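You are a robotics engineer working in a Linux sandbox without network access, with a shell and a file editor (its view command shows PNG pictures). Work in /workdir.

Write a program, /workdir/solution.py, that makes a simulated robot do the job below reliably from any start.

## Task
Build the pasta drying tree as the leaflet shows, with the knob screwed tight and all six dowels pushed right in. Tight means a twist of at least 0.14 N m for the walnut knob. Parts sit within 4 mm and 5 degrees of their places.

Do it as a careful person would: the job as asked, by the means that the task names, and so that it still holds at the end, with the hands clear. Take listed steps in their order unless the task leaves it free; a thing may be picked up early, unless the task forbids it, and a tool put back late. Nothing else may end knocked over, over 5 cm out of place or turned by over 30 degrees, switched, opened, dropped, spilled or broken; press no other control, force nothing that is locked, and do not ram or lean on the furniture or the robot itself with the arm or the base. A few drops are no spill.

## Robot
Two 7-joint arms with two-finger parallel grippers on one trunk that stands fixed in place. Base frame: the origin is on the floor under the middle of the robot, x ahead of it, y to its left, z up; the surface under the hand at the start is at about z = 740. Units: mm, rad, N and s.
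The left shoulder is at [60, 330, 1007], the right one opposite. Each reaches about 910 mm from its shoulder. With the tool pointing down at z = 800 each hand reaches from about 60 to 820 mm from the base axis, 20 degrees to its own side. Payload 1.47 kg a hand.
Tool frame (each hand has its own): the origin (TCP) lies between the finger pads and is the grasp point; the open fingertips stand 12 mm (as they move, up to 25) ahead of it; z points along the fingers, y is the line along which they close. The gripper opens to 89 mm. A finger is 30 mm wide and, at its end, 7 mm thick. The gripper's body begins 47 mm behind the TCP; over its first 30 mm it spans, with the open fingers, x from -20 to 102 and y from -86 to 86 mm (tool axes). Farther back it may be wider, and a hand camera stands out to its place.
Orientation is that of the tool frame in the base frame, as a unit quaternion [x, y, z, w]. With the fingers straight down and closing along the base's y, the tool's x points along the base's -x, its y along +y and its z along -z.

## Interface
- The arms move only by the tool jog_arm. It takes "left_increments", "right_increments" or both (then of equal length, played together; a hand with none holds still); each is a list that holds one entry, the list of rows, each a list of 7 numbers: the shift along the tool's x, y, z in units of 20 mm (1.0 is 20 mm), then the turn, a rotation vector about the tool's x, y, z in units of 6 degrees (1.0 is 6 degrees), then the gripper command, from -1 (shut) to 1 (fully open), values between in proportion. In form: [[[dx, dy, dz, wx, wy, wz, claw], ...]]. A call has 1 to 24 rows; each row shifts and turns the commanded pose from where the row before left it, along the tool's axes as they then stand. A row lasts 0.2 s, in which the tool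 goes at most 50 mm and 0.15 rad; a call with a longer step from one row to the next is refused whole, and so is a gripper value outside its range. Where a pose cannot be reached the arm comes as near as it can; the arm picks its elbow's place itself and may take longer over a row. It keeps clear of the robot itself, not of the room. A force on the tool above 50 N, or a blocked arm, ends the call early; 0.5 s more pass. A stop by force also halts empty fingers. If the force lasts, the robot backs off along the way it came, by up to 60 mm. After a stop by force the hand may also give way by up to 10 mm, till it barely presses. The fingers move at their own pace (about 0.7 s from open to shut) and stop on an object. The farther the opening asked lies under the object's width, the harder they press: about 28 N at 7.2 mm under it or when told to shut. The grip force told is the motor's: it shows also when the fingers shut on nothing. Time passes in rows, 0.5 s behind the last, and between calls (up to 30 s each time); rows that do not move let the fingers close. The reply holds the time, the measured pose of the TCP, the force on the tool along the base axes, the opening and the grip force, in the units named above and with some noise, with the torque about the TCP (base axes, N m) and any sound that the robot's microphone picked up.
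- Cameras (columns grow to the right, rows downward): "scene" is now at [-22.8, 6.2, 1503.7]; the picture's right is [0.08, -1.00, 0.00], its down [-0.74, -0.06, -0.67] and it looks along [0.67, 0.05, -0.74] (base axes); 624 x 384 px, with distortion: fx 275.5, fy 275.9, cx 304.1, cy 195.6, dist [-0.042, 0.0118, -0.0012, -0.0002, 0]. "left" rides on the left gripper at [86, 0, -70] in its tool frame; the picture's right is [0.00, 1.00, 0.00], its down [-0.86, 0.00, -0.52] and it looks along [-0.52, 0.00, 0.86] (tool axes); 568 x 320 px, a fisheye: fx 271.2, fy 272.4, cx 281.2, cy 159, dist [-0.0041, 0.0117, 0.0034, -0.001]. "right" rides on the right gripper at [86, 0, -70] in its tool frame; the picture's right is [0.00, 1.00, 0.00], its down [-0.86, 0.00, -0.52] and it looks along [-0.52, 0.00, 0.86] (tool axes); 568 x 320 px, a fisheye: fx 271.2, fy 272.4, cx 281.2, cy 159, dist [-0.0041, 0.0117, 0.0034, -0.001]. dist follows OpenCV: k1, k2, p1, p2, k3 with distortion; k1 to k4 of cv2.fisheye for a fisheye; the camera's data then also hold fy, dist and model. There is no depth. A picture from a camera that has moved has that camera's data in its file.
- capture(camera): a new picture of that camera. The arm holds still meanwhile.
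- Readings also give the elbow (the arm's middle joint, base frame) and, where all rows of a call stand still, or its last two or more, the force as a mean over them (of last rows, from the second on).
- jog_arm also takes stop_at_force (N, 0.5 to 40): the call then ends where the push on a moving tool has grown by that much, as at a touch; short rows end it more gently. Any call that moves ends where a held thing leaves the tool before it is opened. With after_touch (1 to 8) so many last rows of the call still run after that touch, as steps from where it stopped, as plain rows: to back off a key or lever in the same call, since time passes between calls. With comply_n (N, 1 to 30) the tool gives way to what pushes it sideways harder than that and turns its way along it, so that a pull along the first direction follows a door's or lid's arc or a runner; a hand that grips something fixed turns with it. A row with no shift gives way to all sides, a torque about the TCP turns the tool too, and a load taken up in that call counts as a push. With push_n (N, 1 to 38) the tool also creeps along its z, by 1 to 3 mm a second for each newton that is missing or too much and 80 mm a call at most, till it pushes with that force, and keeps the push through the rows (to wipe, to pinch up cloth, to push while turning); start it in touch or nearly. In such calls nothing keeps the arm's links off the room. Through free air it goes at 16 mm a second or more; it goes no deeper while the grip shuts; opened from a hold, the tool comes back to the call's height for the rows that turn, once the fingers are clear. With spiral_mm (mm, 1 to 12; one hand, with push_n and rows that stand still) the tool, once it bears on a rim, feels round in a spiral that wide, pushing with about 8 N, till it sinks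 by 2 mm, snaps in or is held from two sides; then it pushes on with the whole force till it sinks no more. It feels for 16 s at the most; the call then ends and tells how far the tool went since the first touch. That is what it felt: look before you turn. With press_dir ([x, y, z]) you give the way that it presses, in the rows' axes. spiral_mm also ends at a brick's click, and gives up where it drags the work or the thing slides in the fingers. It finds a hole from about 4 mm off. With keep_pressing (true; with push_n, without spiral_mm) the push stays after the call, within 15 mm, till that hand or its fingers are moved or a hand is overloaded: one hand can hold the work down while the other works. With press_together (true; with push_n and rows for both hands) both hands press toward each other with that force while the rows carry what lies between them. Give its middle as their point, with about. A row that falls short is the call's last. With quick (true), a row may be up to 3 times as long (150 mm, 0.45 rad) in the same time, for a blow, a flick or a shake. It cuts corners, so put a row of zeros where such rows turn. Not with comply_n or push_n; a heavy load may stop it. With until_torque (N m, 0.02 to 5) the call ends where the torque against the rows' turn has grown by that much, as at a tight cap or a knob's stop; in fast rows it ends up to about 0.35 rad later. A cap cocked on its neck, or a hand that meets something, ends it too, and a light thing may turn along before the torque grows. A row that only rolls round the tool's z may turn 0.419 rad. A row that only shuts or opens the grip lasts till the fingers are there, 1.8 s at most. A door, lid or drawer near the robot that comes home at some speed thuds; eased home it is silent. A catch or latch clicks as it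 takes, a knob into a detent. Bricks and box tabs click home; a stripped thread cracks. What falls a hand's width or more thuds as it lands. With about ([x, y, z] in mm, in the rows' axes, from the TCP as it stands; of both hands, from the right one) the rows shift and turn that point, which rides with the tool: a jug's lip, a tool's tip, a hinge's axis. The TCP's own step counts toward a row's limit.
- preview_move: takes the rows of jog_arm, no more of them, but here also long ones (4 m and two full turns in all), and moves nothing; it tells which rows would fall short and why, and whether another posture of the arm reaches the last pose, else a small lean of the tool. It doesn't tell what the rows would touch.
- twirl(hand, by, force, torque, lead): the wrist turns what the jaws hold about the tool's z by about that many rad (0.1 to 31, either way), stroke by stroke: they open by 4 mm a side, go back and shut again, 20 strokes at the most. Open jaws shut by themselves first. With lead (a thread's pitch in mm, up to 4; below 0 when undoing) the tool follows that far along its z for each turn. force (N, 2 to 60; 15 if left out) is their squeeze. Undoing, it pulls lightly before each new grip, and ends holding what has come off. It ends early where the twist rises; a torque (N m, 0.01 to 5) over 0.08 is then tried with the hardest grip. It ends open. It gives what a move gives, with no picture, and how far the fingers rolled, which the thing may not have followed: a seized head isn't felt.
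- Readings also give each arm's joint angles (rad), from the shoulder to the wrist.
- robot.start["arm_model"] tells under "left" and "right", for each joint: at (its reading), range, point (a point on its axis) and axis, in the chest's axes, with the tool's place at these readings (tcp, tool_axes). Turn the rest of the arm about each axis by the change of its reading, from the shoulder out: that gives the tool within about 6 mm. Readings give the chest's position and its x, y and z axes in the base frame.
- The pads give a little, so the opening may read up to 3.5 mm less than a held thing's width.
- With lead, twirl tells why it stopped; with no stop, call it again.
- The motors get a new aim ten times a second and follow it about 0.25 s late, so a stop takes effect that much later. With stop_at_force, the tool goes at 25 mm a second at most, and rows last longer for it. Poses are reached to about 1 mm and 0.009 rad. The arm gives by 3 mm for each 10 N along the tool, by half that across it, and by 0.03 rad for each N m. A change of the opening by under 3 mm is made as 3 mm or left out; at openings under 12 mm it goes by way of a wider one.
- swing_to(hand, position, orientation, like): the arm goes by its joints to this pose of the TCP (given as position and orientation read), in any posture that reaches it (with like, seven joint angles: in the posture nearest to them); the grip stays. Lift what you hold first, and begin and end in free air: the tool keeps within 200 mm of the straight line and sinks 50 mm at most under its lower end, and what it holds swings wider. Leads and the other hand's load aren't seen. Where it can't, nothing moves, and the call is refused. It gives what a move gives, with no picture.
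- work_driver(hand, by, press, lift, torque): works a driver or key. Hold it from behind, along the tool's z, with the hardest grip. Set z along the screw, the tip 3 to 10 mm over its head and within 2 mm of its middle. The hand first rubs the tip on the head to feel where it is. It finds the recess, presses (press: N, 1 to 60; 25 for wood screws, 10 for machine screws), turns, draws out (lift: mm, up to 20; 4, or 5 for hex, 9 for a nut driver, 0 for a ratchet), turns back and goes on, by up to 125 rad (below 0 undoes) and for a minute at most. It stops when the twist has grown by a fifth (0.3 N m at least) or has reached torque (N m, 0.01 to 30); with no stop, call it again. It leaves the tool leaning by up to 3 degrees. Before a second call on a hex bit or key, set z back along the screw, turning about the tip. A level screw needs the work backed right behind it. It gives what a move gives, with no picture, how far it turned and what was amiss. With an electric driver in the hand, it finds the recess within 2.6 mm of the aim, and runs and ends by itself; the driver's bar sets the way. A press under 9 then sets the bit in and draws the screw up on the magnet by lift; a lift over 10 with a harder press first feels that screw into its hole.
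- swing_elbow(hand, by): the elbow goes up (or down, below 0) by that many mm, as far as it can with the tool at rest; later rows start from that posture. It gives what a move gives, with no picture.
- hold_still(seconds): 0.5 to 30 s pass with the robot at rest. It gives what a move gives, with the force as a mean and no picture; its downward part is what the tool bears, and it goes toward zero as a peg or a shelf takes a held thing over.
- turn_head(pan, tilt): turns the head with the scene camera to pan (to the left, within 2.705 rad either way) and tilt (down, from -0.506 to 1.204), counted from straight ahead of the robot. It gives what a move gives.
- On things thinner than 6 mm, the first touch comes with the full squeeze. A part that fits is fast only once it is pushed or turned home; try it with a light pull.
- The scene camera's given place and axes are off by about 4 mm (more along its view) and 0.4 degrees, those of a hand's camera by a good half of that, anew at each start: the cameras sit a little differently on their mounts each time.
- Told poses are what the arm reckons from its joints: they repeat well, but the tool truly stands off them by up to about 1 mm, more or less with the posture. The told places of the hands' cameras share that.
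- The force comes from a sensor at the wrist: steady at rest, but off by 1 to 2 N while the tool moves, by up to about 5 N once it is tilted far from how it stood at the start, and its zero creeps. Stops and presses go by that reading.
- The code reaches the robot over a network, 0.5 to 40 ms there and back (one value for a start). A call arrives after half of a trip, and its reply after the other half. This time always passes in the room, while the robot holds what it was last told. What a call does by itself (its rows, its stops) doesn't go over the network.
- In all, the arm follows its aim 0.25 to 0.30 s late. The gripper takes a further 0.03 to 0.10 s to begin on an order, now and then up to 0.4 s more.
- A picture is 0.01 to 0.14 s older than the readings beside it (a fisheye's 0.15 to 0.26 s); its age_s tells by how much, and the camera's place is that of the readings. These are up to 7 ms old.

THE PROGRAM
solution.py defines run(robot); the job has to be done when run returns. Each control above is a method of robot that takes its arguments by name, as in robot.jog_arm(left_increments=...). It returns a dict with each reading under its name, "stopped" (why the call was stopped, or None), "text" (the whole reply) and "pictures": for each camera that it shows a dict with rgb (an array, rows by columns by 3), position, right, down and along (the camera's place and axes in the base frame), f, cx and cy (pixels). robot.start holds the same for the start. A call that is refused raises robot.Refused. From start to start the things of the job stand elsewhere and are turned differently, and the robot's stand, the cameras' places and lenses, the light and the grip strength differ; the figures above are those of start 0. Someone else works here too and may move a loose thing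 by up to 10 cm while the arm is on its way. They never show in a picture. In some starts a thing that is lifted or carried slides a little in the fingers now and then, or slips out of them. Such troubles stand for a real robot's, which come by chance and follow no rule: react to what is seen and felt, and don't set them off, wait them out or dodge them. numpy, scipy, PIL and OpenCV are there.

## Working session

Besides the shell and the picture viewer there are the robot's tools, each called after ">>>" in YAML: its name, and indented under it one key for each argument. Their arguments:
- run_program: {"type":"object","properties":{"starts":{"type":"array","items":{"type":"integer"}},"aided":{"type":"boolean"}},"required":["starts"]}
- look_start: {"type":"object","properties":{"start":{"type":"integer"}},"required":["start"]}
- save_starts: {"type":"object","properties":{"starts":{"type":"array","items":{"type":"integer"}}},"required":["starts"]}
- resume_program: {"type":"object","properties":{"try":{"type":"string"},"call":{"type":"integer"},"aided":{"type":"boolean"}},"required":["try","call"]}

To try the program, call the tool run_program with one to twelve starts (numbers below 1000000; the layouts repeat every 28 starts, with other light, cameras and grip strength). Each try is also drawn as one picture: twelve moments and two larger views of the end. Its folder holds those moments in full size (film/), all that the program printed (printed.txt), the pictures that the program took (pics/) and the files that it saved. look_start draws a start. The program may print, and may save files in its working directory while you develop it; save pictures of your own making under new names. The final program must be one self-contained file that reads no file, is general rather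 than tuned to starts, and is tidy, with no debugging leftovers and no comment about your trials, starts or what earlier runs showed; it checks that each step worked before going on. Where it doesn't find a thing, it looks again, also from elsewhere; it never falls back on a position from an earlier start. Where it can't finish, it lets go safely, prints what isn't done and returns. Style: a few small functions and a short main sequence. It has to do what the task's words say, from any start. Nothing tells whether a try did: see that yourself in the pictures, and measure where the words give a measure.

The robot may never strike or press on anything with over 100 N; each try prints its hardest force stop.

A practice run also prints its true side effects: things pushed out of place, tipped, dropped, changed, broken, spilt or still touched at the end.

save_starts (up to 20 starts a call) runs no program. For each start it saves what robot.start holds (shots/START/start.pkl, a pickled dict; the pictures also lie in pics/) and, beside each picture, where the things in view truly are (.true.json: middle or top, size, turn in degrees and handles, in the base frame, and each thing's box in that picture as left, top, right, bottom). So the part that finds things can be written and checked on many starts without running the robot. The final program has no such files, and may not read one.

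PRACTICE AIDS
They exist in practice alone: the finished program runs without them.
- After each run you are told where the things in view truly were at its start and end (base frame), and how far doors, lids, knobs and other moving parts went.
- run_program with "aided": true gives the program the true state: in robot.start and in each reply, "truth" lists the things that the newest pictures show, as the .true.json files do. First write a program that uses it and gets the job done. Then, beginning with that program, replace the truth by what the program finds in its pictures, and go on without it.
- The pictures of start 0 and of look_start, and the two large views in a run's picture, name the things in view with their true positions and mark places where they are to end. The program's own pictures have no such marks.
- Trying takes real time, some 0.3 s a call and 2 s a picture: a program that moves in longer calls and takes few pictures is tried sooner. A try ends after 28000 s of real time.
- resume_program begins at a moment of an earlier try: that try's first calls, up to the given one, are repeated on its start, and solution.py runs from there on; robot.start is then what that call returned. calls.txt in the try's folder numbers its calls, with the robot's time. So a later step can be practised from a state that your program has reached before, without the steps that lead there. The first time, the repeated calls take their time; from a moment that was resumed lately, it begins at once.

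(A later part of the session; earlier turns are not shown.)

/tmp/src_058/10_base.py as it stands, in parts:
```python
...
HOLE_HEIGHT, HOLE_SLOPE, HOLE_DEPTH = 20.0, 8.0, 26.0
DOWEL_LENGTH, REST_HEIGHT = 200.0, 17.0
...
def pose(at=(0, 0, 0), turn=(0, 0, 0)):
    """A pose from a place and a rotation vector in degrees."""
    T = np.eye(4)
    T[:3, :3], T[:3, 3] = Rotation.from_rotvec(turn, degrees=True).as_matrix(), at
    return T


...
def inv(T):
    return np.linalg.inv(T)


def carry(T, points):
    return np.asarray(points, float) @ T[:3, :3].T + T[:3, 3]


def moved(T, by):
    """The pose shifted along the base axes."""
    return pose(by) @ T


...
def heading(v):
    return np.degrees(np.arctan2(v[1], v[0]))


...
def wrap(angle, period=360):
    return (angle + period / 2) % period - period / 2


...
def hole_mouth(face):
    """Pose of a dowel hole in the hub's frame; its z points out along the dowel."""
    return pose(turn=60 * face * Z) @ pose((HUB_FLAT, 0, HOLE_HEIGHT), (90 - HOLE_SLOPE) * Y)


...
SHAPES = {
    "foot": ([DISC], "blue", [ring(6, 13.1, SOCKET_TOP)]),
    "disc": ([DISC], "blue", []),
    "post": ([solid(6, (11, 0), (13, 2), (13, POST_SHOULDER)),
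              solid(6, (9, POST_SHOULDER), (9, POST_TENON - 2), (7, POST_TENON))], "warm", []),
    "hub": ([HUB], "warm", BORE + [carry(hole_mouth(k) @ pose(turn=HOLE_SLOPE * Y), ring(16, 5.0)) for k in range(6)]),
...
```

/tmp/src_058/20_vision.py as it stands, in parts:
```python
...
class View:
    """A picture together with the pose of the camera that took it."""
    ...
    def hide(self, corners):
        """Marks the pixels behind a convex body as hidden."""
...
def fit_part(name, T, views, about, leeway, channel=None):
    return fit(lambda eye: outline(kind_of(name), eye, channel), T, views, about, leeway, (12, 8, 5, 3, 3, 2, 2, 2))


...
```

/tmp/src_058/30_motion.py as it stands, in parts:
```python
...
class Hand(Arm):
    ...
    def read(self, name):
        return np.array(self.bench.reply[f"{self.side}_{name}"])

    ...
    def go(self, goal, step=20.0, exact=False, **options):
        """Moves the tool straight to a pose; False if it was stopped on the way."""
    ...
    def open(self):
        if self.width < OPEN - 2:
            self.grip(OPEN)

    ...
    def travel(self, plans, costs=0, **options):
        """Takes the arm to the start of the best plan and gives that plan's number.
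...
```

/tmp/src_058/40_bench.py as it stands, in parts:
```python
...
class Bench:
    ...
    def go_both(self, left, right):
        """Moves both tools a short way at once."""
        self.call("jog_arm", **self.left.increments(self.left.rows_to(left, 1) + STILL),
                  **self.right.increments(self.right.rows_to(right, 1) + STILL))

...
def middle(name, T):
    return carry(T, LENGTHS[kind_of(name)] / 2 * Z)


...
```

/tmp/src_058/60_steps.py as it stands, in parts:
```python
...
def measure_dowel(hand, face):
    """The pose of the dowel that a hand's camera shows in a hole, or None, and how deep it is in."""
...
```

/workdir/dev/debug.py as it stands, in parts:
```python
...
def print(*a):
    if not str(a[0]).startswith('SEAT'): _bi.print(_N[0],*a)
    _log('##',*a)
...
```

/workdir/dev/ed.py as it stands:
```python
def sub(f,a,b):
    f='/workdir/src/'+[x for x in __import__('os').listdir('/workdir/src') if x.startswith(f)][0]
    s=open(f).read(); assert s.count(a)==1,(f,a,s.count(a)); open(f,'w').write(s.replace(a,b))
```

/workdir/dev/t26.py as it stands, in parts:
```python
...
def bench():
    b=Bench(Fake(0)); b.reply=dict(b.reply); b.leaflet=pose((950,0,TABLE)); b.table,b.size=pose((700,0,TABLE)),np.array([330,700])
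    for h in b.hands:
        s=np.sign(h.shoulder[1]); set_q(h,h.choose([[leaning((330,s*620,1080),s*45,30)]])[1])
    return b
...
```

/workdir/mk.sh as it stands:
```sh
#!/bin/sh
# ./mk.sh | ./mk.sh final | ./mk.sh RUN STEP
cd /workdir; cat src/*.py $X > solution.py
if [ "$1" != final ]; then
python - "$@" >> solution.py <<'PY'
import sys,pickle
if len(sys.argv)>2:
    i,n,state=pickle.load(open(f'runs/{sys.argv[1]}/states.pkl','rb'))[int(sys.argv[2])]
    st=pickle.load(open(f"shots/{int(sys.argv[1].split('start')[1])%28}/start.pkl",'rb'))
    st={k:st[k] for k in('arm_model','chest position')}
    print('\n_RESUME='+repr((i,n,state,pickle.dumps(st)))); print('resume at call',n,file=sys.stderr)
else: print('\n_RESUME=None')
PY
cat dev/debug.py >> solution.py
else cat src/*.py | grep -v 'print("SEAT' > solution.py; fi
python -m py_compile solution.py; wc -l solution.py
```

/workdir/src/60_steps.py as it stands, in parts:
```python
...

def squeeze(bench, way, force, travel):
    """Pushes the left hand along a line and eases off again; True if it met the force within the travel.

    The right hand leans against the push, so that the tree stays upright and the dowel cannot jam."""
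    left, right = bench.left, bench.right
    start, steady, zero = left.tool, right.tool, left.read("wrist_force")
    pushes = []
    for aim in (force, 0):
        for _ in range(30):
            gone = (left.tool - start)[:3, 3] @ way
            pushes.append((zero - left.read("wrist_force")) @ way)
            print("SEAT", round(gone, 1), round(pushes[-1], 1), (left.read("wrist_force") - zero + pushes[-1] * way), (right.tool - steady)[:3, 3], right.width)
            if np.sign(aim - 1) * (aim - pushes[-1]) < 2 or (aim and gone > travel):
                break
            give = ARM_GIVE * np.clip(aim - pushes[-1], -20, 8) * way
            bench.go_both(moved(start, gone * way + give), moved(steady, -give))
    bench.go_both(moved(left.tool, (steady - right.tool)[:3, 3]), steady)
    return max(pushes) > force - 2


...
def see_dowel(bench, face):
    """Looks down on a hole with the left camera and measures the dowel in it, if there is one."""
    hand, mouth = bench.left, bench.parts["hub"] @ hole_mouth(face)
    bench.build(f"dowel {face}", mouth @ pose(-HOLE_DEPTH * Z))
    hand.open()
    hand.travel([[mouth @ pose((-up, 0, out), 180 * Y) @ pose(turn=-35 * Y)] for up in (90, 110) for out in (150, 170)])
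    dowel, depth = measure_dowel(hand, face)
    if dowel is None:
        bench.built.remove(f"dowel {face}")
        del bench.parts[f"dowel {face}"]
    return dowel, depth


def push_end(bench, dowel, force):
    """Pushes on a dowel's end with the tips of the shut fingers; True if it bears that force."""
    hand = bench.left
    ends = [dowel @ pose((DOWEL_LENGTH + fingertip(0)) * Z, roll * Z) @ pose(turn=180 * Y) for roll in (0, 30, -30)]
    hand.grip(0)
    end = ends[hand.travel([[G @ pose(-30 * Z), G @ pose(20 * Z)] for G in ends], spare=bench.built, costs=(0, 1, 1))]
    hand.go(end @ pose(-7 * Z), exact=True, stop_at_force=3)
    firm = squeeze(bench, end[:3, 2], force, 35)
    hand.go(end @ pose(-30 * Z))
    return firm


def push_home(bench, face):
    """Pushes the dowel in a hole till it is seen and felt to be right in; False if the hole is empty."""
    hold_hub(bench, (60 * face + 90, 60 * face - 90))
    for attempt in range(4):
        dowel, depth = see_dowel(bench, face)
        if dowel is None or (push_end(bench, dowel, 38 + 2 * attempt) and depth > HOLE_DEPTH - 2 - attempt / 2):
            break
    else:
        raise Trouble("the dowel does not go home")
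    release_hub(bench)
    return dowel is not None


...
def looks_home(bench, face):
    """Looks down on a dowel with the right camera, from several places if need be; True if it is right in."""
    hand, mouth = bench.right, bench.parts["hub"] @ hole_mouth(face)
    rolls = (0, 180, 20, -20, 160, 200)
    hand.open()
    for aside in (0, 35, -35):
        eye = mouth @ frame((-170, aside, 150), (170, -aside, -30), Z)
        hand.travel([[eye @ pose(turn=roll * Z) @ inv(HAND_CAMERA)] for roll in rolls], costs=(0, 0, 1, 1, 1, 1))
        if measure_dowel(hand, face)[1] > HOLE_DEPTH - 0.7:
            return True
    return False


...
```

View /workdir/runs/058_start1027/film.png

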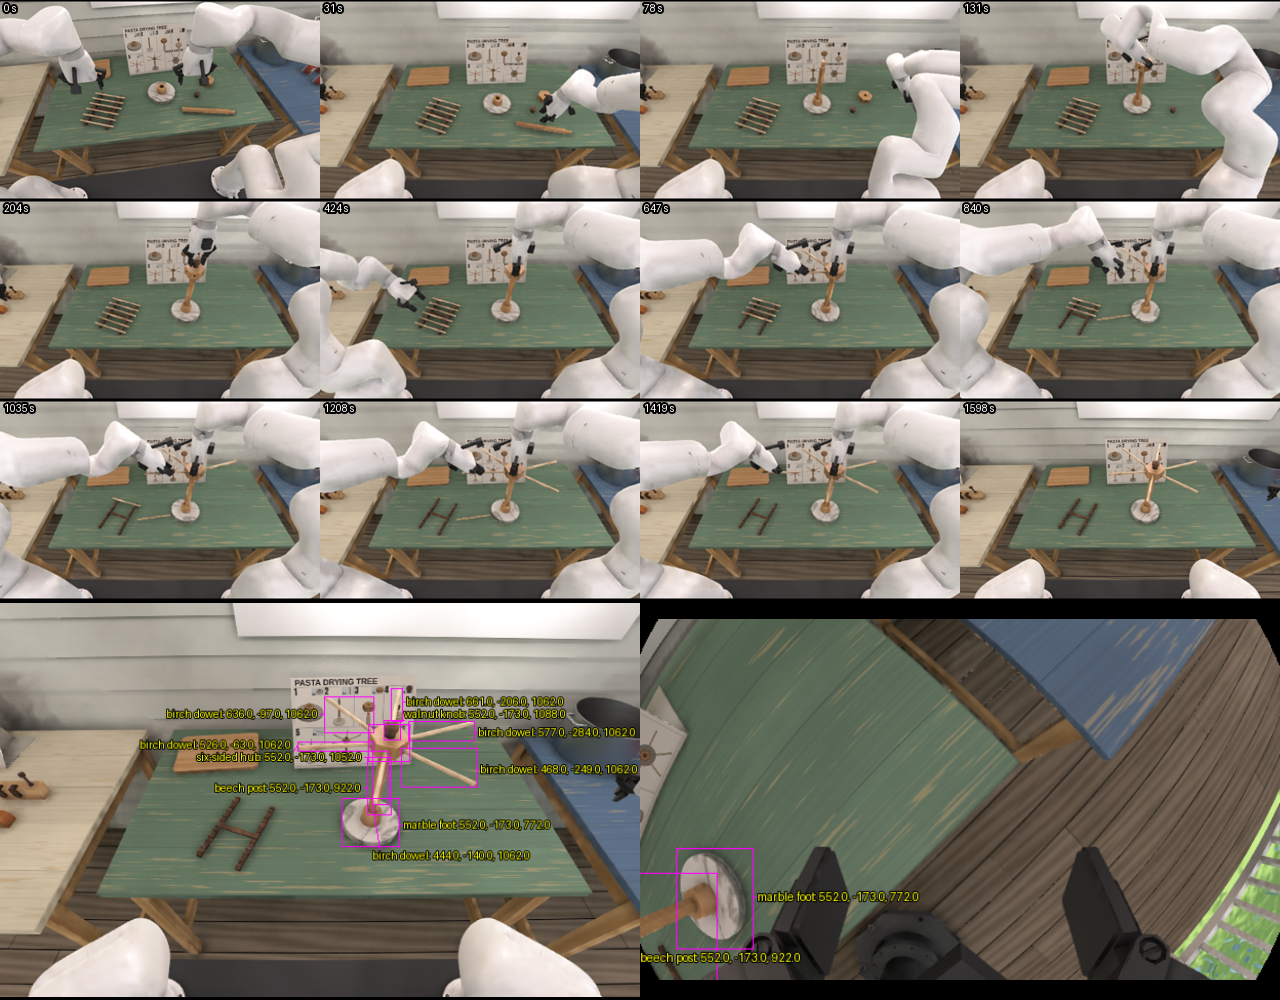

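```bash
cd /workdir; cat > /tmp/ends.txt <<'EOF'
1024 591 -183 41 483 -147 1062 507 -259 1062 616 -293 1062 698 -218 1063 675 -108 1062 567 -72 1064
1025 588 -182 162 480 -148 1062 504 -258 1062 613 -293 1062 696 -217 1063 673 -107 1062 566 -72 1065
1026 549 -184 -18 441 -151 1062 467 -261 1062 575 -294 1062 658 -217 1063 632 -107 1064 524 -73 1064
1027 552 -173 102 444 -140 1062 468 -249 1062 526 -63 1062 661 -206 1062 577 -284 1062 636 -97 1062
1028 569 -196 -138 461 -161 1062 485 -272 1062 594 -306 1062 677 -229 1063 653 -119 1063 544 -86 1063
1029 548 -175 161 441 -138 1062 463 -250 1062 570 -286 1063 655 -210 1062 633 -100 1062 525 -64 1063
1030 564 -190 161 456 -155 1062 479 -265 1062 588 -301 1063 671 -226 1063 648 -114 1062 540 -79 1062
1031 586 -186 161 478 -152 1062 502 -263 1062 610 -297 1062 694 -220 1062 669 -110 1063 561 -76 1062
1032 558 -182 -18 450 -149 1062 475 -260 1063 583 -293 1062 666 -216 1063 641 -105 1062 533 -72 1064
1033 561 -184 41 454 -146 1062 477 -260 1062 584 -294 1062 669 -218 1063 645 -108 1063 538 -73 1062
1034 546 -174 -79 438 -139 1062 462 -250 1062 568 -285 1063 653 -209 1063 630 -99 1064 524 -63 1065
1035 579 -184 -138 470 -152 1062 496 -261 1063 604 -294 1063 687 -216 1063 661 -106 1063 554 -73 1064
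EOF
python - <<'EOF'
import numpy as np
np.set_printoptions(precision=1,suppress=True,linewidth=170)
for l in open('/tmp/ends.txt'):
    n=np.array(l.split(),float); hub=n[1:4]; d=n[4:].reshape(6,3); v=d[:,:2]-hub[:2]; r=np.hypot(*v.T)
    a=(np.degrees(np.arctan2(v[:,1],v[:,0]))-hub[2]+30)%60-30
    print(int(n[0]),'side',np.radians(a)*r,'up',d[:,2]-1064.3,'out',r-113.3)
EOF
cat dev/insp.py; ls runs/058_start1024/pics | tail -16; python - <<'EOF'
import json,glob
f=sorted(glob.glob('/workdir/shots/0/pics/*.true.json'))[0]; print(open(f).read()[:1500])
EOF
```

```text
1024 side [1.1 2.2 3.6 1.7 1.5 2.4] up [-2.3 -2.3 -2.3 -1.3 -2.3 -0.3] out [ 0.5 -0.  -0.5 -0.7 -0.7  0.3]
1025 side [ 1.   0.3  1.4  0.1 -1.1 -1.4] up [-2.3 -2.3 -2.3 -1.3 -2.3  0.7] out [-0.1 -0.   0.5  0.2  0.1 -1.1]
1026 side [2.  2.4 2.6 2.3 1.7 1.4] up [-2.3 -2.3 -2.3 -1.3 -0.3 -0.3] out [-0.4 -0.8 -0.3  0.6 -0.1  0.5]
1027 side [2.  0.3 2.6 2.3 1.4 0.3] up [-2.3 -2.3 -2.3 -2.3 -2.3 -2.3] out [-0.4 -0.  -0.3  0.6  0.5 -0. ]
1028 side [0.1 0.3 1.6 2.  1.  1.6] up [-2.3 -2.3 -2.3 -1.3 -1.3 -1.3] out [ 0.2 -0.  -0.5 -0.4  0.7 -0.5]
1029 side [-0.1  0.8  0.4  1.7  0.8  1.4] up [-2.3 -2.3 -1.3 -2.3 -2.3 -1.3] out [-0.1  0.1 -0.1 -0.7  0.1  0.1]
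1030 side [2.1 0.8 2.4 0.8 2.2 2.4] up [-2.3 -2.3 -1.3 -1.3 -2.3 -2.3] out [ 0.2  0.1  0.3 -0.4 -0.   0.3]
1031 side [3.  3.  2.4 3.  2.9 3.6] up [-2.3 -2.3 -2.3 -2.3 -1.3 -2.3] out [-0.1  0.7  0.3 -0.1 -0.8 -0.5]
1032 side [2.  2.4 1.4 1.  1.7 1.6] up [-2.3 -1.3 -2.3 -1.3 -2.3 -0.3] out [-0.4  0.6  0.5 -0.1 -0.1 -0.5]
1033 side [-1.1  2.2  1.6  3.   2.2  1.4] up [-2.3 -2.3 -2.3 -1.3 -1.3 -2.3] out [ 0.2 -0.  -0.9 -0.1 -0.   0.1]
1034 side [2.1 2.2 0.4 1.7 1.5 0.4] up [-2.3 -2.3 -1.3 -1.3 -0.3  0.7] out [ 0.2 -0.  -0.1 -0.7 -0.7 -0.1]
1035 side [3.2 1.7 1.6 2.9 3.1 1.4] up [-2.3 -1.3 -1.3 -1.3 -1.3 -0.3] out [ 0.3 -0.1 -0.5 -0.7 -0.1  0.5]
import sys,re,glob,numpy as np
errs=[]
for f in sorted(g for a in sys.argv[1:] for g in glob.glob(f'/workdir/runs/{a}/log.txt')):
    out=[];truth=None
    for l in open(f):
        if '   truth' in l: truth=l
        m=re.search(r'SEAT seen right (\d) (\S+) \[(.*?)\] (\S+)',l)
        if 'FIT' in l and ' dowel ' in l: mid=np.array(re.search(r'mid \[(.*?)\]',l)[1].split(),float)
        if m:
            P=lambda k:[np.array(x.split(','),float) for x in re.findall(k+r' \[(.*?)\]',truth)]
            hub=P('hub')[0]; d=min(P('dowel'),key=lambda d:np.linalg.norm(d-mid)); t=26-(np.hypot(*(d-hub)[:2])-113.4)
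            out.append(f'{m[1]}:{float(m[2]):.1f}/{t:.1f}({m[4]})'); errs.append(float(m[2])-t)
        if '== STEP' in l and 'inspect' not in l and out: out.append('|')
    print(f.split('/')[-2],' '.join(out[:16]))
e=np.array(errs); print(len(e),np.percentile(e,[0,5,25,50,75,95,100]).round(1))
813_right.json
813_right.png
820_left.json
820_left.png
863_right.json
863_right.png
871_right.json
871_right.png
877_right.json
877_right.png
881_right.json
881_right.png
888_right.json
888_right.png
893_right.json
893_right.png
{"time_s": 0.0, "things": [{"name": "marble foot", "centre": [598.0, 57.0, 772.0], "size": [170.0, 170.0, 64.0], "yaw": -100.0, "tilt": 0, "foot_top_z": [740.0, 804.0], "box": [27, 103, 106, 203]}, {"name": "beech post", "centre": [647.0, -217.0, 753.0], "size": [26.0, 30.0, 316.0], "yaw": 102.0, "tilt": 90, "foot_top_z": [740.0, 766.0], "box": [-24, 159, 34, 196]}, {"name": "six-sided hub", "centre": [780.0, -83.0, 758.0], "size": [80.0, 92.0, 36.0], "yaw": 51.0, "tilt": 0, "foot_top_z": [740.0, 776.0], "box": [35, 207, 74, 251]}, {"name": "birch dowel", "centre": [562.0, 335.0, 757.0], "size": [10.0, 10.0, 200.0], "yaw": -5.0, "tilt": 90, "foot_top_z": [751.0, 763.0], "box": [135, 126, 282, 147]}, {"name": "birch dowel", "centre": [602.0, 332.0, 757.0], "size": [10.0, 10.0, 200.0], "yaw": -5.0, "tilt": 90, "foot_top_z": [751.0, 763.0], "box": [141, 154, 280, 172]}, {"name": "birch dowel", "centre": [642.0, 328.0, 757.0], "size": [10.0, 10.0, 200.0], "yaw": -5.0, "tilt": 90, "foot_top_z": [751.0, 763.0], "box": [145, 177, 277, 195]}, {"name": "birch dowel", "centre": [683.0, 325.0, 757.0], "size": [10.0, 10.0, 200.0], "yaw": 175.0, "tilt": 90, "foot_top_z": [751.0, 763.0], "box": [151, 198, 275, 216]}, {"name": "birch dowel", "centre": [721.0, 321.0, 757.0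], "size": [10.0, 10.0, 200.0], "yaw": -5.0, "tilt": 90, "foot_top_z": [751.0, 763.0], "box": [175, 218, 274, 233]}, {"name": "birch dowel", "centre": [761.0, 318.0, 757.0], "size": [10.0, 10.0, 200.0], "yaw": -5.0, "tilt":
```

```bash
cd /workdir; for r in 056_start373 056_start372 056_start371 056_start370 056_start340 053_start365; do echo $r; grep -a "SEAT seen" runs/$r/log.txt | awk '{$1="";$2="";$3="";$4=""; print}' | tr '\n' ';' | sed 's/  */ /g'; echo; done
cat > dev/t33.py <<'EOF'
exec(open('/workdir/dev/load.py').read())
from PIL import Image
import os
def load(f):
    d=json.load(open(f[:-4]+'.json')); d['rgb']=np.array(Image.open(f).convert('RGB')); return View(d)
for l in open(sys.argv[1]):
    n=np.array(l.split(),float); s=int(n[0]); d=glob.glob(f'/workdir/runs/{sys.argv[2]}_start{s}')[0]
    pics=sorted(glob.glob(d+'/pics/*_right.png'),key=lambda f:int(os.path.basename(f).split('_')[0]))[-6:]
    hub0=pose((n[1],n[2],1034),n[3]*Z); out=[]
    for p in pics:
        v=load(p); cam=v.camera.copy()
        vh=copy.deepcopy(v); vh.hide(carry(hub0@pose(36*Z),np.vstack(SHAPES['knob'][0])))
        hub,sh=fit_part('hub',hub0,[vh],hub0,(4,4,2,.3,.3,2))
        face=min(range(6),key=lambda k:np.linalg.norm(carry(hub@hole_mouth(k),(-170,0,150))-cam[:3,3]))
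        mouth=hub@hole_mouth(face); v.hide(carry(hub,SHAPES['hub'][0][0]))
        T,share=max((fit_part('dowel',mouth@pose(turn=(k,1.3,0))@pose(-26*Z),[v],mouth,(0.3,0.3,10,3,1,0.1),'any') for k in(0,2,-2)),key=lambda r:r[1])
        off=carry(inv(mouth),middle('dowel',T))-74*Z
        out.append(f'{off[1]:+.1f}(y{wrap(heading(hub[:3,0])-n[3],60):+.1f} {sh:.1f})')
    print(s,' '.join(out))
EOF
python dev/t33.py /tmp/ends.txt 058
```

```text
056_start373
 left 0 6.0 [-0.1 3. -0. ] 0.86; left 0 26.6 [-0.7 1.3 -0. ] 0.93; left 1 26.8 [-0.5 1.3 -0. ] 0.84; left 2 26.5 [-1. 2.1 0. ] 0.88; left 3 26.8 [-1. 1.2 0. ] 0.93; left 4 26.7 [-0.4 1.8 -0. ] 0.93; left 5 26.7 [-0.4 0.9 -0. ] 0.9; right 0 26.0 [-0.5 2.6 -0. ] 0.96; right 1 26.1 [-0. 2.3 -0. ] 0.96; right 2 26.8 [-0.9 1.4 -0. ] 0.98; right 3 26.6 [-0.8 1.7 0. ] 0.85; right 4 26.6 [-0.3 2.3 -0. ] 0.99; right 5 26.2 [-0.7 1.7 -0. ] 0.98;
056_start372
 left 0 27.0 [-1. 1.1 0. ] 0.96; left 1 28.1 [-0.1 1.1 -0. ] 0.98; left 2 28.4 [-0.8 1. 0. ] 0.95; left 3 26.8 [-0.4 1.1 0. ] 0.99; left 4 26.5 [-1.3 1.9 -0. ] 0.94; left 5 26.5 [-0.5 2. -0. ] 0.96; right 0 26.5 [-0.7 2.3 -0. ] 0.99; right 1 26.6 [0. 1.4 0. ] 0.99; right 2 26.5 [-1.5 1.9 0. ] 0.96; right 3 26.1 [-0.8 1.9 0. ] 0.9; right 4 27.1 [-1.2 1.6 -0. ] 0.96; right 5 26.4 [-0.9 0.8 0. ] 0.99;
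056_start371
 left 0 26.5 [-0.6 2. 0. ] 0.94; left 1 27.0 [-0.5 2.3 0.1] 0.92; left 2 27.3 [-1.4 1.1 0. ] 0.85; left 3 26.7 [-0.6 2. -0. ] 0.81; left 4 27.3 [-0.3 1.3 -0. ] 0.94; left 5 27.3 [-0.4 1.1 -0. ] 0.93; right 0 26.9 [-0.8 1.5 -0. ] 0.97; right 1 26.2 [-1. 2.4 -0. ] 0.98; right 2 26.6 [-1.7 1.5 0. ] 0.99; right 3 25.9 [-0.5 2.3 0.1] 0.96; right 4 26.4 [-0.1 2.1 -0. ] 0.96; right 5 26.2 [-0.9 2. -0. ] 0.95;
056_start370
 left 0 26.5 [-0.1 2.1 -0. ] 0.96; left 1 27.4 [-0.9 1. 0. ] 0.98; left 2 28.0 [-0.6 1.2 -0. ] 0.96; left 3 26.4 [-1.2 1. -0. ] 0.71; left 4 26.0 [-1.3 1. 0. ] 0.9; left 5 26.6 [-1.4 1.9 0. ] 0.96; right 0 26.1 [-0.6 2.2 -0. ] 0.96; right 1 26.7 [-1.2 1.7 0. ] 0.97; right 2 26.3 [-0.9 2.1 -0. ] 0.98; right 3 26.2 [-1.6 1.5 0. ] 0.96; right 4 27.0 [-2.1 1. 0. ] 0.94; right 5 25.9 [-1.6 1.5 -0. ] 0.96;
056_start340
 left 0 26.2 [-0.8 2. -0. ] 0.96; left 1 26.5 [-0.3 1.7 -0. ] 0.96; left 2 26.7 [-1. 1.1 0. ] 0.9; left 3 27.4 [-0.6 1.1 -0. ] 0.96; left 4 26.6 [0.1 2. 0. ] 0.96; left 5 4.9 [-0.8 2.8 0.1] 0.82; left 5 27.3 [-1.6 1.2 -0. ] 0.85; right 0 26.5 [-1.5 2.3 0. ] 0.97; right 1 26.6 [-1.1 1.3 -0. ] 0.96; right 2 26.3 [-2.1 2. 0. ] 0.97; right 3 26.2 [-1.4 1.5 0. ] 0.92; right 4 26.6 [-0.1 1. -0. ] 1.0; right 5 26.1 [-2.3 1.6 0. ] 0.99;
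053_start365
 left 0 27.5 [-1.6 0.9 0. ] 0.87; left 2 26.1 [-1.3 2. -0. ] 0.89; left 3 25.6 [-1.4 2. -0. ] 0.91; left 4 26.3 [-0.6 2. -0. ] 0.95; left 5 26.3 [-0.9 1.1 0. ] 0.92; right 0 26.4 [-1.5 1.7 -0. ] 0.98; right 1 25.9 [-1.4 1.9 -0. ] 0.97; right 2 26.5 [-1.5 2.1 0. ] 0.97; right 3 27.0 [-2. 1.3 0. ] 0.95; right 4 26.9 [-1. 1.2 -0. ] 0.97; right 5 26.6 [-1.1 1.4 -0. ] 0.98;
1024 +0.3(y+0.3 0.5) +1.4(y+0.2 0.5) +2.6(y+0.1 0.5) +1.0(y+0.4 0.5) +0.3(y+0.5 0.5) +2.0(y+0.1 0.5)
1025 +1.5(y-0.1 0.5) +0.5(y-0.3 0.8) +2.1(y-0.3 0.6) +0.8(y-0.4 0.6) -0.1(y-0.1 0.4) -1.1(y+0.0 0.5)
1026 +2.1(y+0.2 0.5) +1.7(y+0.1 0.7) +1.4(y+0.3 0.5) +0.8(y+0.1 0.7) +0.6(y+0.1 0.3) +0.8(y+0.4 0.5)
1027 +2.6(y-0.5 0.5) -0.3(y+0.1 0.5) +0.8(y-0.1 0.5) +2.0(y-0.1 0.8) -0.2(y+0.1 0.4) +2.8(y-0.2 0.5)
1028 +1.2(y-0.1 0.6) +1.8(y-0.3 0.7) +2.3(y-0.1 0.4) +2.5(y-0.2 0.5) +1.7(y-0.3 0.3) +2.9(y-0.3 0.5)
1029 -0.2(y+0.6 0.5) -0.6(y+0.8 0.7) -0.6(y+0.7 0.5) +0.7(y+0.6 0.7) +0.4(y+0.5 0.3) +1.3(y+0.5 0.5)
1030 +1.9(y-0.3 0.5) +1.2(y-0.0 0.7) +1.8(y-0.1 0.6) +0.9(y-0.2 0.8) +2.8(y-0.3 0.4) +2.8(y-0.3 0.7)
1031 +2.1(y+0.3 0.6) +1.6(y+0.4 0.5) +1.6(y+0.2 0.6) +2.4(y+0.5 0.6) +2.3(y+0.4 0.3) +2.7(y+0.4 0.6)
1032 +1.2(y-0.2 0.6) +1.6(y-0.0 0.6) +0.8(y-0.2 0.6) +0.9(y-0.1 0.7) +1.4(y-0.2 0.4) +1.1(y-0.0 0.5)
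1033 -0.2(y-0.4 0.5) +2.1(y-0.1 0.5) +0.8(y-0.1 0.5) +2.9(y-0.4 0.8) +3.0(y-0.6 0.5) +1.7(y-0.3 0.5)
1034 +2.0(y-0.2 0.5) +2.2(y-0.2 0.5) +1.1(y-0.2 0.5) +1.7(y-0.3 0.8) +2.2(y-0.6 0.5) +0.4(y-0.1 0.5)
1035 +2.4(y+0.1 0.5) +1.6(y+0.1 0.5) +1.7(y+0.0 0.6) +1.5(y+0.1 0.4) +2.1(y+0.1 0.4) +0.2(y+0.3 0.5)
```

```bash
cd /workdir; cat > dev/t34.py <<'EOF'
import sys,re,glob,numpy as np
np.set_printoptions(precision=2,suppress=True,linewidth=170)
def side(l,near):
    P=lambda k:[(np.array(x.split(','),float),float(y)) for x,y in re.findall(k+r' \[(.*?)\] (-?\d+)/',l)]
    if not P('hub') or not P('dowel'): return None
    hub,yaw=P('hub')[0]; ds=[d for d,_ in P('dowel') if d[2]>1040 and abs(np.degrees(np.arctan2(*(d-hub)[1::-1]))-100)<25]
    if not ds: return None
    v=ds[0]-hub; r=np.hypot(*v[:2]); return np.radians((np.degrees(np.arctan2(v[1],v[0]))-yaw+30)%60-30)*r, r
rows={}
for f in sorted(g for a in sys.argv[1:] for g in glob.glob(f'/workdir/runs/{a}/log.txt')):
    truth=None; fresh=False; inspect=False
    for l in open(f,errors='ignore'):
        if '== STEP' in l: inspect='inspect' in l
        if '   truth' in l: truth=l; fresh=True
        elif ' FIT ' in l and fresh and not inspect:
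            fresh=False; w=l.split()[4]; s=side(truth,None)
            if s and ('start_dowel' in w or 'see_dowel' in w):
                rows.setdefault((w[:40],int(round(s[1]/6)*6)),[]).append(s[0])
for k,v in sorted(rows.items()):
    if len(v)>8: print(k,len(v),'mean %.2f sd %.2f'%(np.mean(v),np.std(v)))
EOF
python dev/t34.py '052_*' '053_*' '056_*' '038_*'; n=$(grep -an "SEAT started" runs/056_start370/log.txt | sed -n 5p | cut -d: -f1); sed -n "$((n-14)),$((n+75))p" runs/056_start370/log.txt | grep -av "swing_to\|hold_still\|go_both\|truth" | cut -c1-210
```

```text
('check_load<start_dowel<fit_dowel', 186) 86 mean -0.42 sd 1.47
('check_load<start_dowel<fit_dowel', 192) 28 mean -0.46 sd 1.48
('check_load<start_dowel<start_dowel<fit_d', 186) 43 mean -0.40 sd 1.43
('check_load<start_dowel<start_dowel<fit_d', 192) 23 mean -0.22 sd 1.27
('look_at_hub<measure_dowel<see_dowel<push', 114) 101 mean 1.15 sd 1.05
('look_at_hub<see_dowel<push_home<fit_dowe', 114) 74 mean 1.11 sd 0.88
('look_at_hub<start_dowel<fit_dowel', 144) 222 mean -0.06 sd 1.01
('look_at_hub<start_dowel<fit_dowel', 156) 78 mean 0.08 sd 1.68
('look_at_hub<start_dowel<fit_dowel', 162) 150 mean 0.15 sd 1.14
('look_at_hub<start_dowel<start_dowel<fit_', 144) 129 mean -0.11 sd 1.05
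('look_at_hub<start_dowel<start_dowel<fit_', 156) 49 mean 0.44 sd 1.04
('look_at_hub<start_dowel<start_dowel<fit_', 162) 83 mean 0.18 sd 1.19
635    FIT 420 hub look_at_hub<start_dowel<fit_dowel share 0.86 mid [ 558.1 -181.7 1051.5] moved [ 0.3 -0.5  0.2] [ 0.  -0.1  0.1]
635    FIT 421 dowel check_load<start_dowel<fit_dowel share 0.73 mid [ 526.8  -25.1 1072.3] moved [-1.   0.4  1.7] [0.1 0.3 0. ]
635    FIT 422 dowel check_load<start_dowel<fit_dowel share 0.90 mid [ 526.8  -25.2 1072.2] moved [-0.8  0.5  1.6] [0.  0.4 0. ]
636 t1024/4.8 jog_arm l go<start_dowel<fit_dowel {'stop_at_force': 5} [ 524.6  -12.1 1088.2] F [-0.8  0.6  0.3] M [0.0, -0.09, 0.08] w 9.6  
637    FIT 423 hub look_at_hub<start_dowel<fit_dowel share 0.96 mid [ 558.4 -181.3 1051.2] moved [-0.3  0.6  0.4] [-0.1 -0.  -0. ]
638    FIT 424 hub look_at_hub<start_dowel<fit_dowel share 0.85 mid [ 558.1 -181.9 1051.5] moved [ 0.2 -0.4  0.2] [ 0.  -0.1  0.1]
638    FIT 425 dowel check_load<start_dowel<fit_dowel share 0.72 mid [ 529.4  -39.3 1068.8] moved [ 0.2 -0.1 -0.2] [-0.1  0.4  0. ]
638    FIT 426 dowel check_load<start_dowel<fit_dowel share 0.92 mid [ 529.5  -39.4 1068.8] moved [-0.  -0.1 -0.3] [-0.1  0.2  0. ]
639 t1025/3.7 jog_arm l go<start_dowel<fit_dowel {'stop_at_force': 4} [ 524.7  -15.  1088.1] F [-0.8  0.6  0.3] M [0.02, -0.08, 0.07] w 9.6  
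640 t1026/3.3 jog_arm l go<start_dowel<fit_dowel {'stop_at_force': 4} [ 525.6  -16.4 1087.1] F [-0.6  0.5  0.3] M [0.01, -0.07, 0.06] w 9.6  
641 t1028/3.9 jog_arm l go<start_dowel<fit_dowel {'stop_at_force': 4} [ 526.4  -24.8 1086.6] F [-0.6  0.6  0.3] M [0.01, -0.06, 0.04] w 9.6  
641 ## SEAT started 6.4
641 ## SEAT 0.0 0.0 [0. 0. 0.] [0. 0. 0.] 80.0
642 ## SEAT 0.9 3.7 [-0.2  0.  -0.4] [0.8 1.1 0.3] 80.0
643 ## SEAT 2.4 8.3 [-1.4 -0.3  0.3] [ 0.1 -0.5  0. ] 80.0
644 ## SEAT 2.2 14.7 [-1.5 -0.5  1.2] [ 0.5 -0.3  0. ] 80.0
645 ## SEAT 2.4 18.5 [-1.4 -0.4  0.7] [ 0.4 -0.3  0. ] 80.0
646 ## SEAT 5.2 20.2 [-1.4 -0.3  0.5] [0.  1.5 0.1] 80.0
647 ## SEAT 7.5 19.8 [-0.6 -0.  -0.8] [-0.3  2.9  0.3] 80.0
648 ## SEAT 10.7 20.1 [-0.3  0.1 -0.8] [-1.2  2.8  0.2] 80.0
649 ## SEAT 14.0 20.2 [ 0.5  0.3 -1. ] [-0.8  2.8  0.2] 80.0
650 ## SEAT 16.9 20.5 [ 0.3  0.2 -0.8] [-0.7  3.2  0.3] 80.0
651 ## SEAT 18.6 23.7 [-0.8 -0.2 -0. ] [0.1 1.4 0.5] 80.0
652 ## SEAT 19.7 27.2 [-1.  -0.3  0.4] [0.2 0.7 0.4] 80.0
653 ## SEAT 20.5 28.2 [-0.9 -0.3  0.9] [-0.3  0.7  0.4] 80.0
653 ## SEAT 20.5 28.2 [-0.9 -0.3  0.9] [-0.3  0.7  0.4] 80.0
654 ## SEAT 19.3 13.4 [ 1.9  0.4 -0.1] [-1.7  1.5  0.3] 80.0
655 ## SEAT 19.2 4.2 [ 3.1  0.6 -0.1] [-1.5  1.6  0.3] 80.0
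656 ## SEAT 19.8 -1.2 [ 4.6  0.9 -0. ] [0.2 1.5 0.4] 80.0
658 t1045/6.4 jog_arm l grip<let_go<start_dowel<fit_dowel  [ 528.6  -44.3 1083.6] F [-0.8  0.6  0.4] M [0.02, -0.08, 0.08] w 31.7  
659 t1047/7.0 jog_arm l go<let_go<start_dowel<fit_dowel  [ 517.9   -5.  1165.4] F [-0.3  0.5  0.4] M [0.01, -0.05, 0.03] w 31.7  
660 t1049/3.6 jog_arm r grip<release_hub<start_dowel<fit_dowel  [ 558.7 -181.4 1075.8] F [-0.1  0.1  0.3] M [-0.02, -0.01, -0.01] w 89.0  
661 t1050/1.6 jog_arm r go<release_hub<start_dowel<fit_dowel  [ 558.3 -181.9 1125.9] F [0.2 0.2 0.2] M [-0.03, 0.05, -0.01] w 89.0  
666    FIT 427 hub find<hold_hub<push_home<fit_dowel share 0.88 mid [ 557.9 -181.5 1051.9] moved [-0.2  0.6 -0.1] [ 0.   0.  -0.5]
666    FIT 428 hub find<hold_hub<push_home<fit_dowel share 0.93 mid [ 557.8 -181.5 1051.7] moved [-0.2  0.6 -0.3] [ 0.   0.  -0.5]
666    FIT 429 hub find<hold_hub<push_home<fit_dowel share 0.88 mid [ 557.9 -181.5 1051.9] moved [-0.2  0.6 -0.1] [ 0.   0.  -0.5]
666    FIT 430 hub find<hold_hub<push_home<fit_dowel share 0.93 mid [ 557.8 -181.5 1051.7] moved [-0.2  0.6 -0.3] [ 0.   0.  -0.5]
666    FIT 431 hub find<hold_hub<push_home<fit_dowel share 0.87 mid [ 557.9 -181.5 1051.9] moved [-0.2  0.6 -0.1] [  0.    0.  -20.5]
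667 t1058/2.8 jog_arm r go<hold_hub<push_home<fit_dowel {'stop_at_force': 6} [ 557.8 -181.8 1086.6] F [-0.2  0.1  0.2] M [-0.02, -0.02, -0.01] w 89.0  
668 t1059/1.3 jog_arm r go<hold_hub<push_home<fit_dowel {'stop_at_force': 6} [ 558.2 -181.  1085.4] F [0.1 0.3 0. ] M [-0.05, 0.03, -0.01] w 89.0  
669 t1060/1.5 jog_arm r go<hold_hub<push_home<fit_dowel {'stop_at_force': 6} [ 557.9 -182.3 1076. ] F [-0.1  0.3  0.1] M [-0.06, -0.01, -0.01] w 89.0  
670 t1062/3.8 jog_arm r grip<hold_hub<push_home<fit_dowel  [ 557.7 -182.1 1076.3] F [0.  0.1 0.2] M [-0.04, -0.01, -0.01] w 80.0  
671 t1064/4.5 jog_arm l grip<open<see_dowel<push_home<fit_dowel  [ 518.    -5.  1165.5] F [-0.4  0.6  0.4] M [0.0, -0.06, 0.04] w 89.0  
674    FIT 432 hub look_at_hub<measure_dowel<see_dowel<push_home<fit_dowel share 0.99 mid [ 558.3 -181.8 1051.8] moved [-0.2 -0.2  0.3] [ 0. -0. -0.]
674    FIT 433 dowel measure_dowel<see_dowel<push_home<fit_dowel share 0.90 mid [ 534.9  -70.4 1063. ] moved [ 0.   0.2 -0.1] [-1.3  0.  -0. ]
674    FIT 434 dowel measure_dowel<see_dowel<push_home<fit_dowel share 0.00 mid [ 541.8  -71.  1062.8] moved [-0.  -0.  -1.8] [ 0.8 -0.1  0. ]
674    FIT 435 dowel measure_dowel<see_dowel<push_home<fit_dowel share 0.90 mid [ 534.9  -70.4 1063. ] moved [ 0.   0.1 -0.1] [ 1.7  0.  -0. ]
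674    FIT 436 dowel measure_dowel<see_dowel<push_home<fit_dowel share 0.90 mid [ 534.7  -70.  1061.7] moved [-0.   0.1 -6.8] [-1.3 -0.1 -0. ]
674    FIT 437 dowel measure_dowel<see_dowel<push_home<fit_dowel share 0.00 mid [ 541.1  -62.7 1062.4] moved [-0.  -0.  -0.6] [ 1.1 -0.   0. ]
674    FIT 438 dowel measure_dowel<see_dowel<push_home<fit_dowel share 0.90 mid [ 534.7  -70.  1061.7] moved [-0.   0.1 -6.8] [ 1.7 -0.1 -0. ]
674    FIT 439 dowel measure_dowel<see_dowel<push_home<fit_dowel share 0.00 mid [ 532.3  -58.7 1061.6] moved [-0.   0.1 -2.3] [-1.3 -0.2  0. ]
674    FIT 440 dowel measure_dowel<see_dowel<push_home<fit_dowel share 0.00 mid [ 540.5  -53.6 1061.9] moved [-0.   0.   1.4] [ 1.5 -0.1 -0. ]
674    FIT 441 dowel measure_dowel<see_dowel<push_home<fit_dowel share 0.00 mid [ 532.3  -58.5 1061.6] moved [-0.   0.1 -2.1] [ 1.7 -0.2 -0. ]
674    FIT 442 dowel measure_dowel<see_dowel<push_home<fit_dowel share 0.00 mid [ 531.1  -53.  1062.1] moved [-0.   0.1 -2.4] [-1.3 -0.2  0. ]
674    FIT 443 dowel measure_dowel<see_dowel<push_home<fit_dowel share 0.00 mid [ 539.8  -47.  1062.6] moved [-0.   0.   2.1] [ 1.5 -0.1 -0. ]
674    FIT 444 dowel measure_dowel<see_dowel<push_home<fit_dowel share 0.00 mid [ 531.   -52.7 1062.2] moved [-0.   0.1 -2.1] [ 1.7 -0.2 -0. ]
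674    FIT 445 dowel measure_dowel<see_dowel<push_home<fit_dowel share 0.00 mid [ 530.4  -50.4 1054.6] moved [-0.   0.1 -0. ] [-1.5 -0.4  0. ]
674    FIT 446 dowel measure_dowel<see_dowel<push_home<fit_dowel share 0.12 mid [ 538.7  -54.2 1053.2] moved [ 0.  -0.  -5.3] [ 0.   0.1 -0. ]
674    FIT 447 dowel measure_dowel<see_dowel<push_home<fit_dowel share 0.00 mid [ 530.4  -50.3 1054.6] moved [-0.   0.1  0. ] [ 1.5 -0.4 -0. ]
674 ## SEAT seen left 4 26.0 [-1.3  1.   0. ] 0.9
675 t1068/5.5 jog_arm l grip<push_end<push_home<fit_dowel  [ 525.4   -8.5 1163.7] F [-0.9  0.7  0.2] M [-0.03, -0.1, 0.09] w 0.0  
```

```bash
cd /workdir; python - <<'EOF'
exec(open('dev/ed.py').read())
sub('60','''def squeeze(bench, way, force, travel):
    """Pushes the left hand along a line and eases off again; True if it met the force within the travel.

    The right hand leans against the push, so that the tree stays upright and the dowel cannot jam."""''',
'''def squeeze(bench, way, force, travel, aside=0):
    """Pushes the left hand along a line and eases off again; True if it met the force within the travel.

    Once it bears firmly it shifts by aside. The right hand leans against the push, so that the tree stays
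    upright and the dowel cannot jam."""''')
sub('60','''            bench.go_both(moved(start, gone * way + give), moved(steady, -give))''',
'''            bench.go_both(moved(start, gone * way + give + aside * (max(pushes) > force / 2)), moved(steady, -give))''')
sub('60','''def push_end(bench, dowel, force):
    """Pushes on a dowel's end with the tips of the shut fingers; True if it bears that force."""
    hand = bench.left
''','''def off_line(bench, face, dowel):
    """How far the outer end of a dowel stands sideways off the line of its hole, as a shift."""
    mouth = bench.parts["hub"] @ hole_mouth(face)
    return carry(inv(mouth) @ dowel, DOWEL_LENGTH * Z)[1] * mouth[:3, 1]


def push_end(bench, face, dowel, force):
    """Pushes on a dowel's end with the shut fingertips and draws it into line; True if it bears that force."""
    hand = bench.left
''')
sub('60','''    firm = squeeze(bench, end[:3, 2], force, 35)
    hand.go(end @ pose(-30 * Z))''','''    firm = squeeze(bench, end[:3, 2], force, 35, aside=-off_line(bench, face, dowel))
    hand.go(hand.tool @ pose(-30 * Z))''')
sub('60','push_end(bench, dowel, 38 + 2 * attempt) and','push_end(bench, face, dowel, 38 + 2 * attempt) and')
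sub('60','''from several places if need be; True if it is right in."""''','''from several places if need be; True if it is in its place."""''')
sub('60','''        if measure_dowel(hand, face)[1] > HOLE_DEPTH - 0.7:
            return True''','''        dowel, depth = measure_dowel(hand, face)
        if depth > HOLE_DEPTH - 0.7 and np.linalg.norm(off_line(bench, face, dowel)) < 5.5:
            return True''')
EOF
./mk.sh; cat src/*.py | grep -v 'print("SEAT' | awk 'length>120'
```

```text
1529 solution.py
```

>>> run_program:
  starts: [374,375,376,377]
  aided: true

```text
start 374: the program ran to its end; ended at 1368 s after 944 calls; force stops 0; side effects: none; picture: runs/059_start374/film.png
truly, at the start (base frame, mm): marble foot middle [435.0, 24.0, 772.0], turned 3.0 degrees; beech post middle [469.0, -276.0, 753.0], turned 101.0 degrees; six-sided hub middle [684.0, -312.0, 758.0], turned -122.0 degrees; birch dowel middle [455.0, 311.0, 757.0], turned -31.0 degrees; birch dowel middle [489.0, 290.0, 757.0], turned -31.0 degrees; birch dowel middle [523.0, 269.0, 757.0], turned -31.0 degrees; birch dowel middle [559.0, 247.0, 757.0], turned 149.0 degrees; birch dowel middle [592.0, 227.0, 757.0], turned -31.0 degrees; birch dowel middle [626.0, 206.0, 757.0], turned -31.0 degrees; walnut knob middle [643.0, -43.0, 758.0], turned -173.0 degrees; dowel rest middle [541.0, 258.0, 748.0], turned -121.0 degrees
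truly, at the end (base frame, mm): marble foot middle [552.0, -173.0, 772.0], turned 104.0 degrees; beech post middle [552.0, -173.0, 922.0], turned -136.0 degrees; six-sided hub middle [552.0, -173.0, 1052.0], turned 41.0 degrees; birch dowel middle [445.0, -136.0, 1062.0], turned -141.0 degrees; birch dowel middle [466.0, -247.0, 1062.0], turned -80.0 degrees; birch dowel middle [573.0, -284.0, 1062.0], turned -139.0 degrees; birch dowel middle [659.0, -210.0, 1062.0], turned 39.0 degrees; birch dowel middle [637.0, -99.0, 1063.0], turned -16.0 degrees; birch dowel middle [531.0, -62.0, 1064.0], turned 156.0 degrees; walnut knob middle [552.0, -173.0, 1088.0], turned 104.0 degrees
944 The drying tree is built.

start 375: the program ran to its end; ended at 1245 s after 838 calls; force stops 0; side effects: none; picture: runs/059_start375/film.png
truly, at the start (base frame, mm): marble foot middle [682.0, -94.0, 772.0], turned 9.0 degrees; beech post middle [549.0, -405.0, 753.0], turned 98.0 degrees; six-sided hub middle [685.0, -339.0, 758.0], turned 51.0 degrees; birch dowel middle [499.0, 142.0, 757.0], turned 7.0 degrees; birch dowel middle [538.0, 147.0, 757.0], turned 7.0 degrees; birch dowel middle [578.0, 152.0, 757.0], turned 7.0 degrees; birch dowel middle [619.0, 157.0, 757.0], turned -173.0 degrees; birch dowel middle [657.0, 161.0, 757.0], turned 7.0 degrees; birch dowel middle [697.0, 166.0, 757.0], turned 7.0 degrees; walnut knob middle [708.0, -475.0, 758.0], turned -35.0 degrees
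truly, at the end (base frame, mm): marble foot middle [567.0, -190.0, 772.0], turned 45.0 degrees; beech post middle [567.0, -190.0, 922.0], turned -17.0 degrees; six-sided hub middle [567.0, -190.0, 1052.0], turned 41.0 degrees; birch dowel middle [460.0, -154.0, 1062.0], turned 104.0 degrees; birch dowel middle [482.0, -265.0, 1062.0], turned -138.0 degrees; birch dowel middle [590.0, -301.0, 1062.0], turned -137.0 degrees; birch dowel middle [674.0, -226.0, 1062.0], turned 39.0 degrees; birch dowel middle [652.0, -115.0, 1063.0], turned -16.0 degrees; birch dowel middle [546.0, -79.0, 1064.0], turned 47.0 degrees; walnut knob middle [567.0, -190.0, 1088.0], turned 45.0 degrees
838 The drying tree is built.

start 376: the program ran to its end; ended at 1298 s after 897 calls; force stops 0; side effects: none; picture: runs/059_start376/film.png
truly, at the start (base frame, mm): marble foot middle [581.0, -96.0, 772.0], turned -84.0 degrees; beech post middle [487.0, -430.0, 753.0], turned 77.0 degrees; six-sided hub middle [723.0, -420.0, 758.0], turned 137.0 degrees; birch dowel middle [444.0, 169.0, 757.0], turned -4.0 degrees; birch dowel middle [484.0, 166.0, 757.0], turned -4.0 degrees; birch dowel middle [524.0, 163.0, 757.0], turned -4.0 degrees; birch dowel middle [565.0, 160.0, 757.0], turned 176.0 degrees; birch dowel middle [604.0, 157.0, 757.0], turned -4.0 degrees; birch dowel middle [643.0, 154.0, 757.0], turned -4.0 degrees; walnut knob middle [649.0, -524.0, 758.0], turned -122.0 degrees; dowel rest middle [544.0, 162.0, 748.0], turned -94.0 degrees
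truly, at the end (base frame, mm): marble foot middle [542.0, -179.0, 772.0], turned -15.0 degrees; beech post middle [542.0, -179.0, 922.0], turned 164.0 degrees; six-sided hub middle [542.0, -179.0, 1052.0], turned -138.0 degrees; birch dowel middle [435.0, -143.0, 1062.0], turned 106.0 degrees; birch dowel middle [458.0, -255.0, 1062.0], turned 167.0 degrees; birch dowel middle [564.0, -290.0, 1062.0], turned -140.0 degrees; birch dowel middle [650.0, -214.0, 1063.0], turned 40.0 degrees; birch dowel middle [627.0, -104.0, 1062.0], turned -21.0 degrees; birch dowel middle [519.0, -68.0, 1063.0], turned 39.0 degrees; walnut knob middle [542.0, -179.0, 1088.0], turned -74.0 degrees
897 The drying tree is built.

start 377: the program ran to its end; ended at 1346 s after 893 calls; force stops 0; side effects: none; picture: runs/059_start377/film.png
truly, at the start (base frame, mm): marble foot middle [696.0, -80.0, 772.0], turned 127.0 degrees; beech post middle [529.0, -310.0, 753.0], turned 89.0 degrees; six-sided hub middle [675.0, -335.0, 758.0], turned -120.0 degrees; birch dowel middle [603.0, 267.0, 757.0], turned -34.0 degrees; birch dowel middle [636.0, 244.0, 757.0], turned -34.0 degrees; birch dowel middle [669.0, 222.0, 757.0], turned -34.0 degrees; birch dowel middle [703.0, 199.0, 757.0], turned 146.0 degrees; birch dowel middle [735.0, 177.0, 757.0], turned -34.0 degrees; birch dowel middle [768.0, 154.0, 757.0], turned -34.0 degrees; walnut knob middle [656.0, -451.0, 758.0], turned 4.0 degrees
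truly, at the end (base frame, mm): marble foot middle [589.0, -193.0, 772.0], turned 165.0 degrees; beech post middle [589.0, -193.0, 922.0], turned 44.0 degrees; six-sided hub middle [589.0, -192.0, 1052.0], turned -18.0 degrees; birch dowel middle [481.0, -158.0, 1062.0], turned -127.0 degrees; birch dowel middle [504.0, -268.0, 1062.0], turned -82.0 degrees; birch dowel middle [613.0, -303.0, 1063.0], turned -25.0 degrees; birch dowel middle [697.0, -226.0, 1063.0], turned -75.0 degrees; birch dowel middle [672.0, -116.0, 1063.0], turned 101.0 degrees; birch dowel middle [565.0, -82.0, 1064.0], turned 156.0 degrees; walnut knob middle [589.0, -193.0, 1088.0], turned 102.0 degrees
893 The drying tree is built.
```

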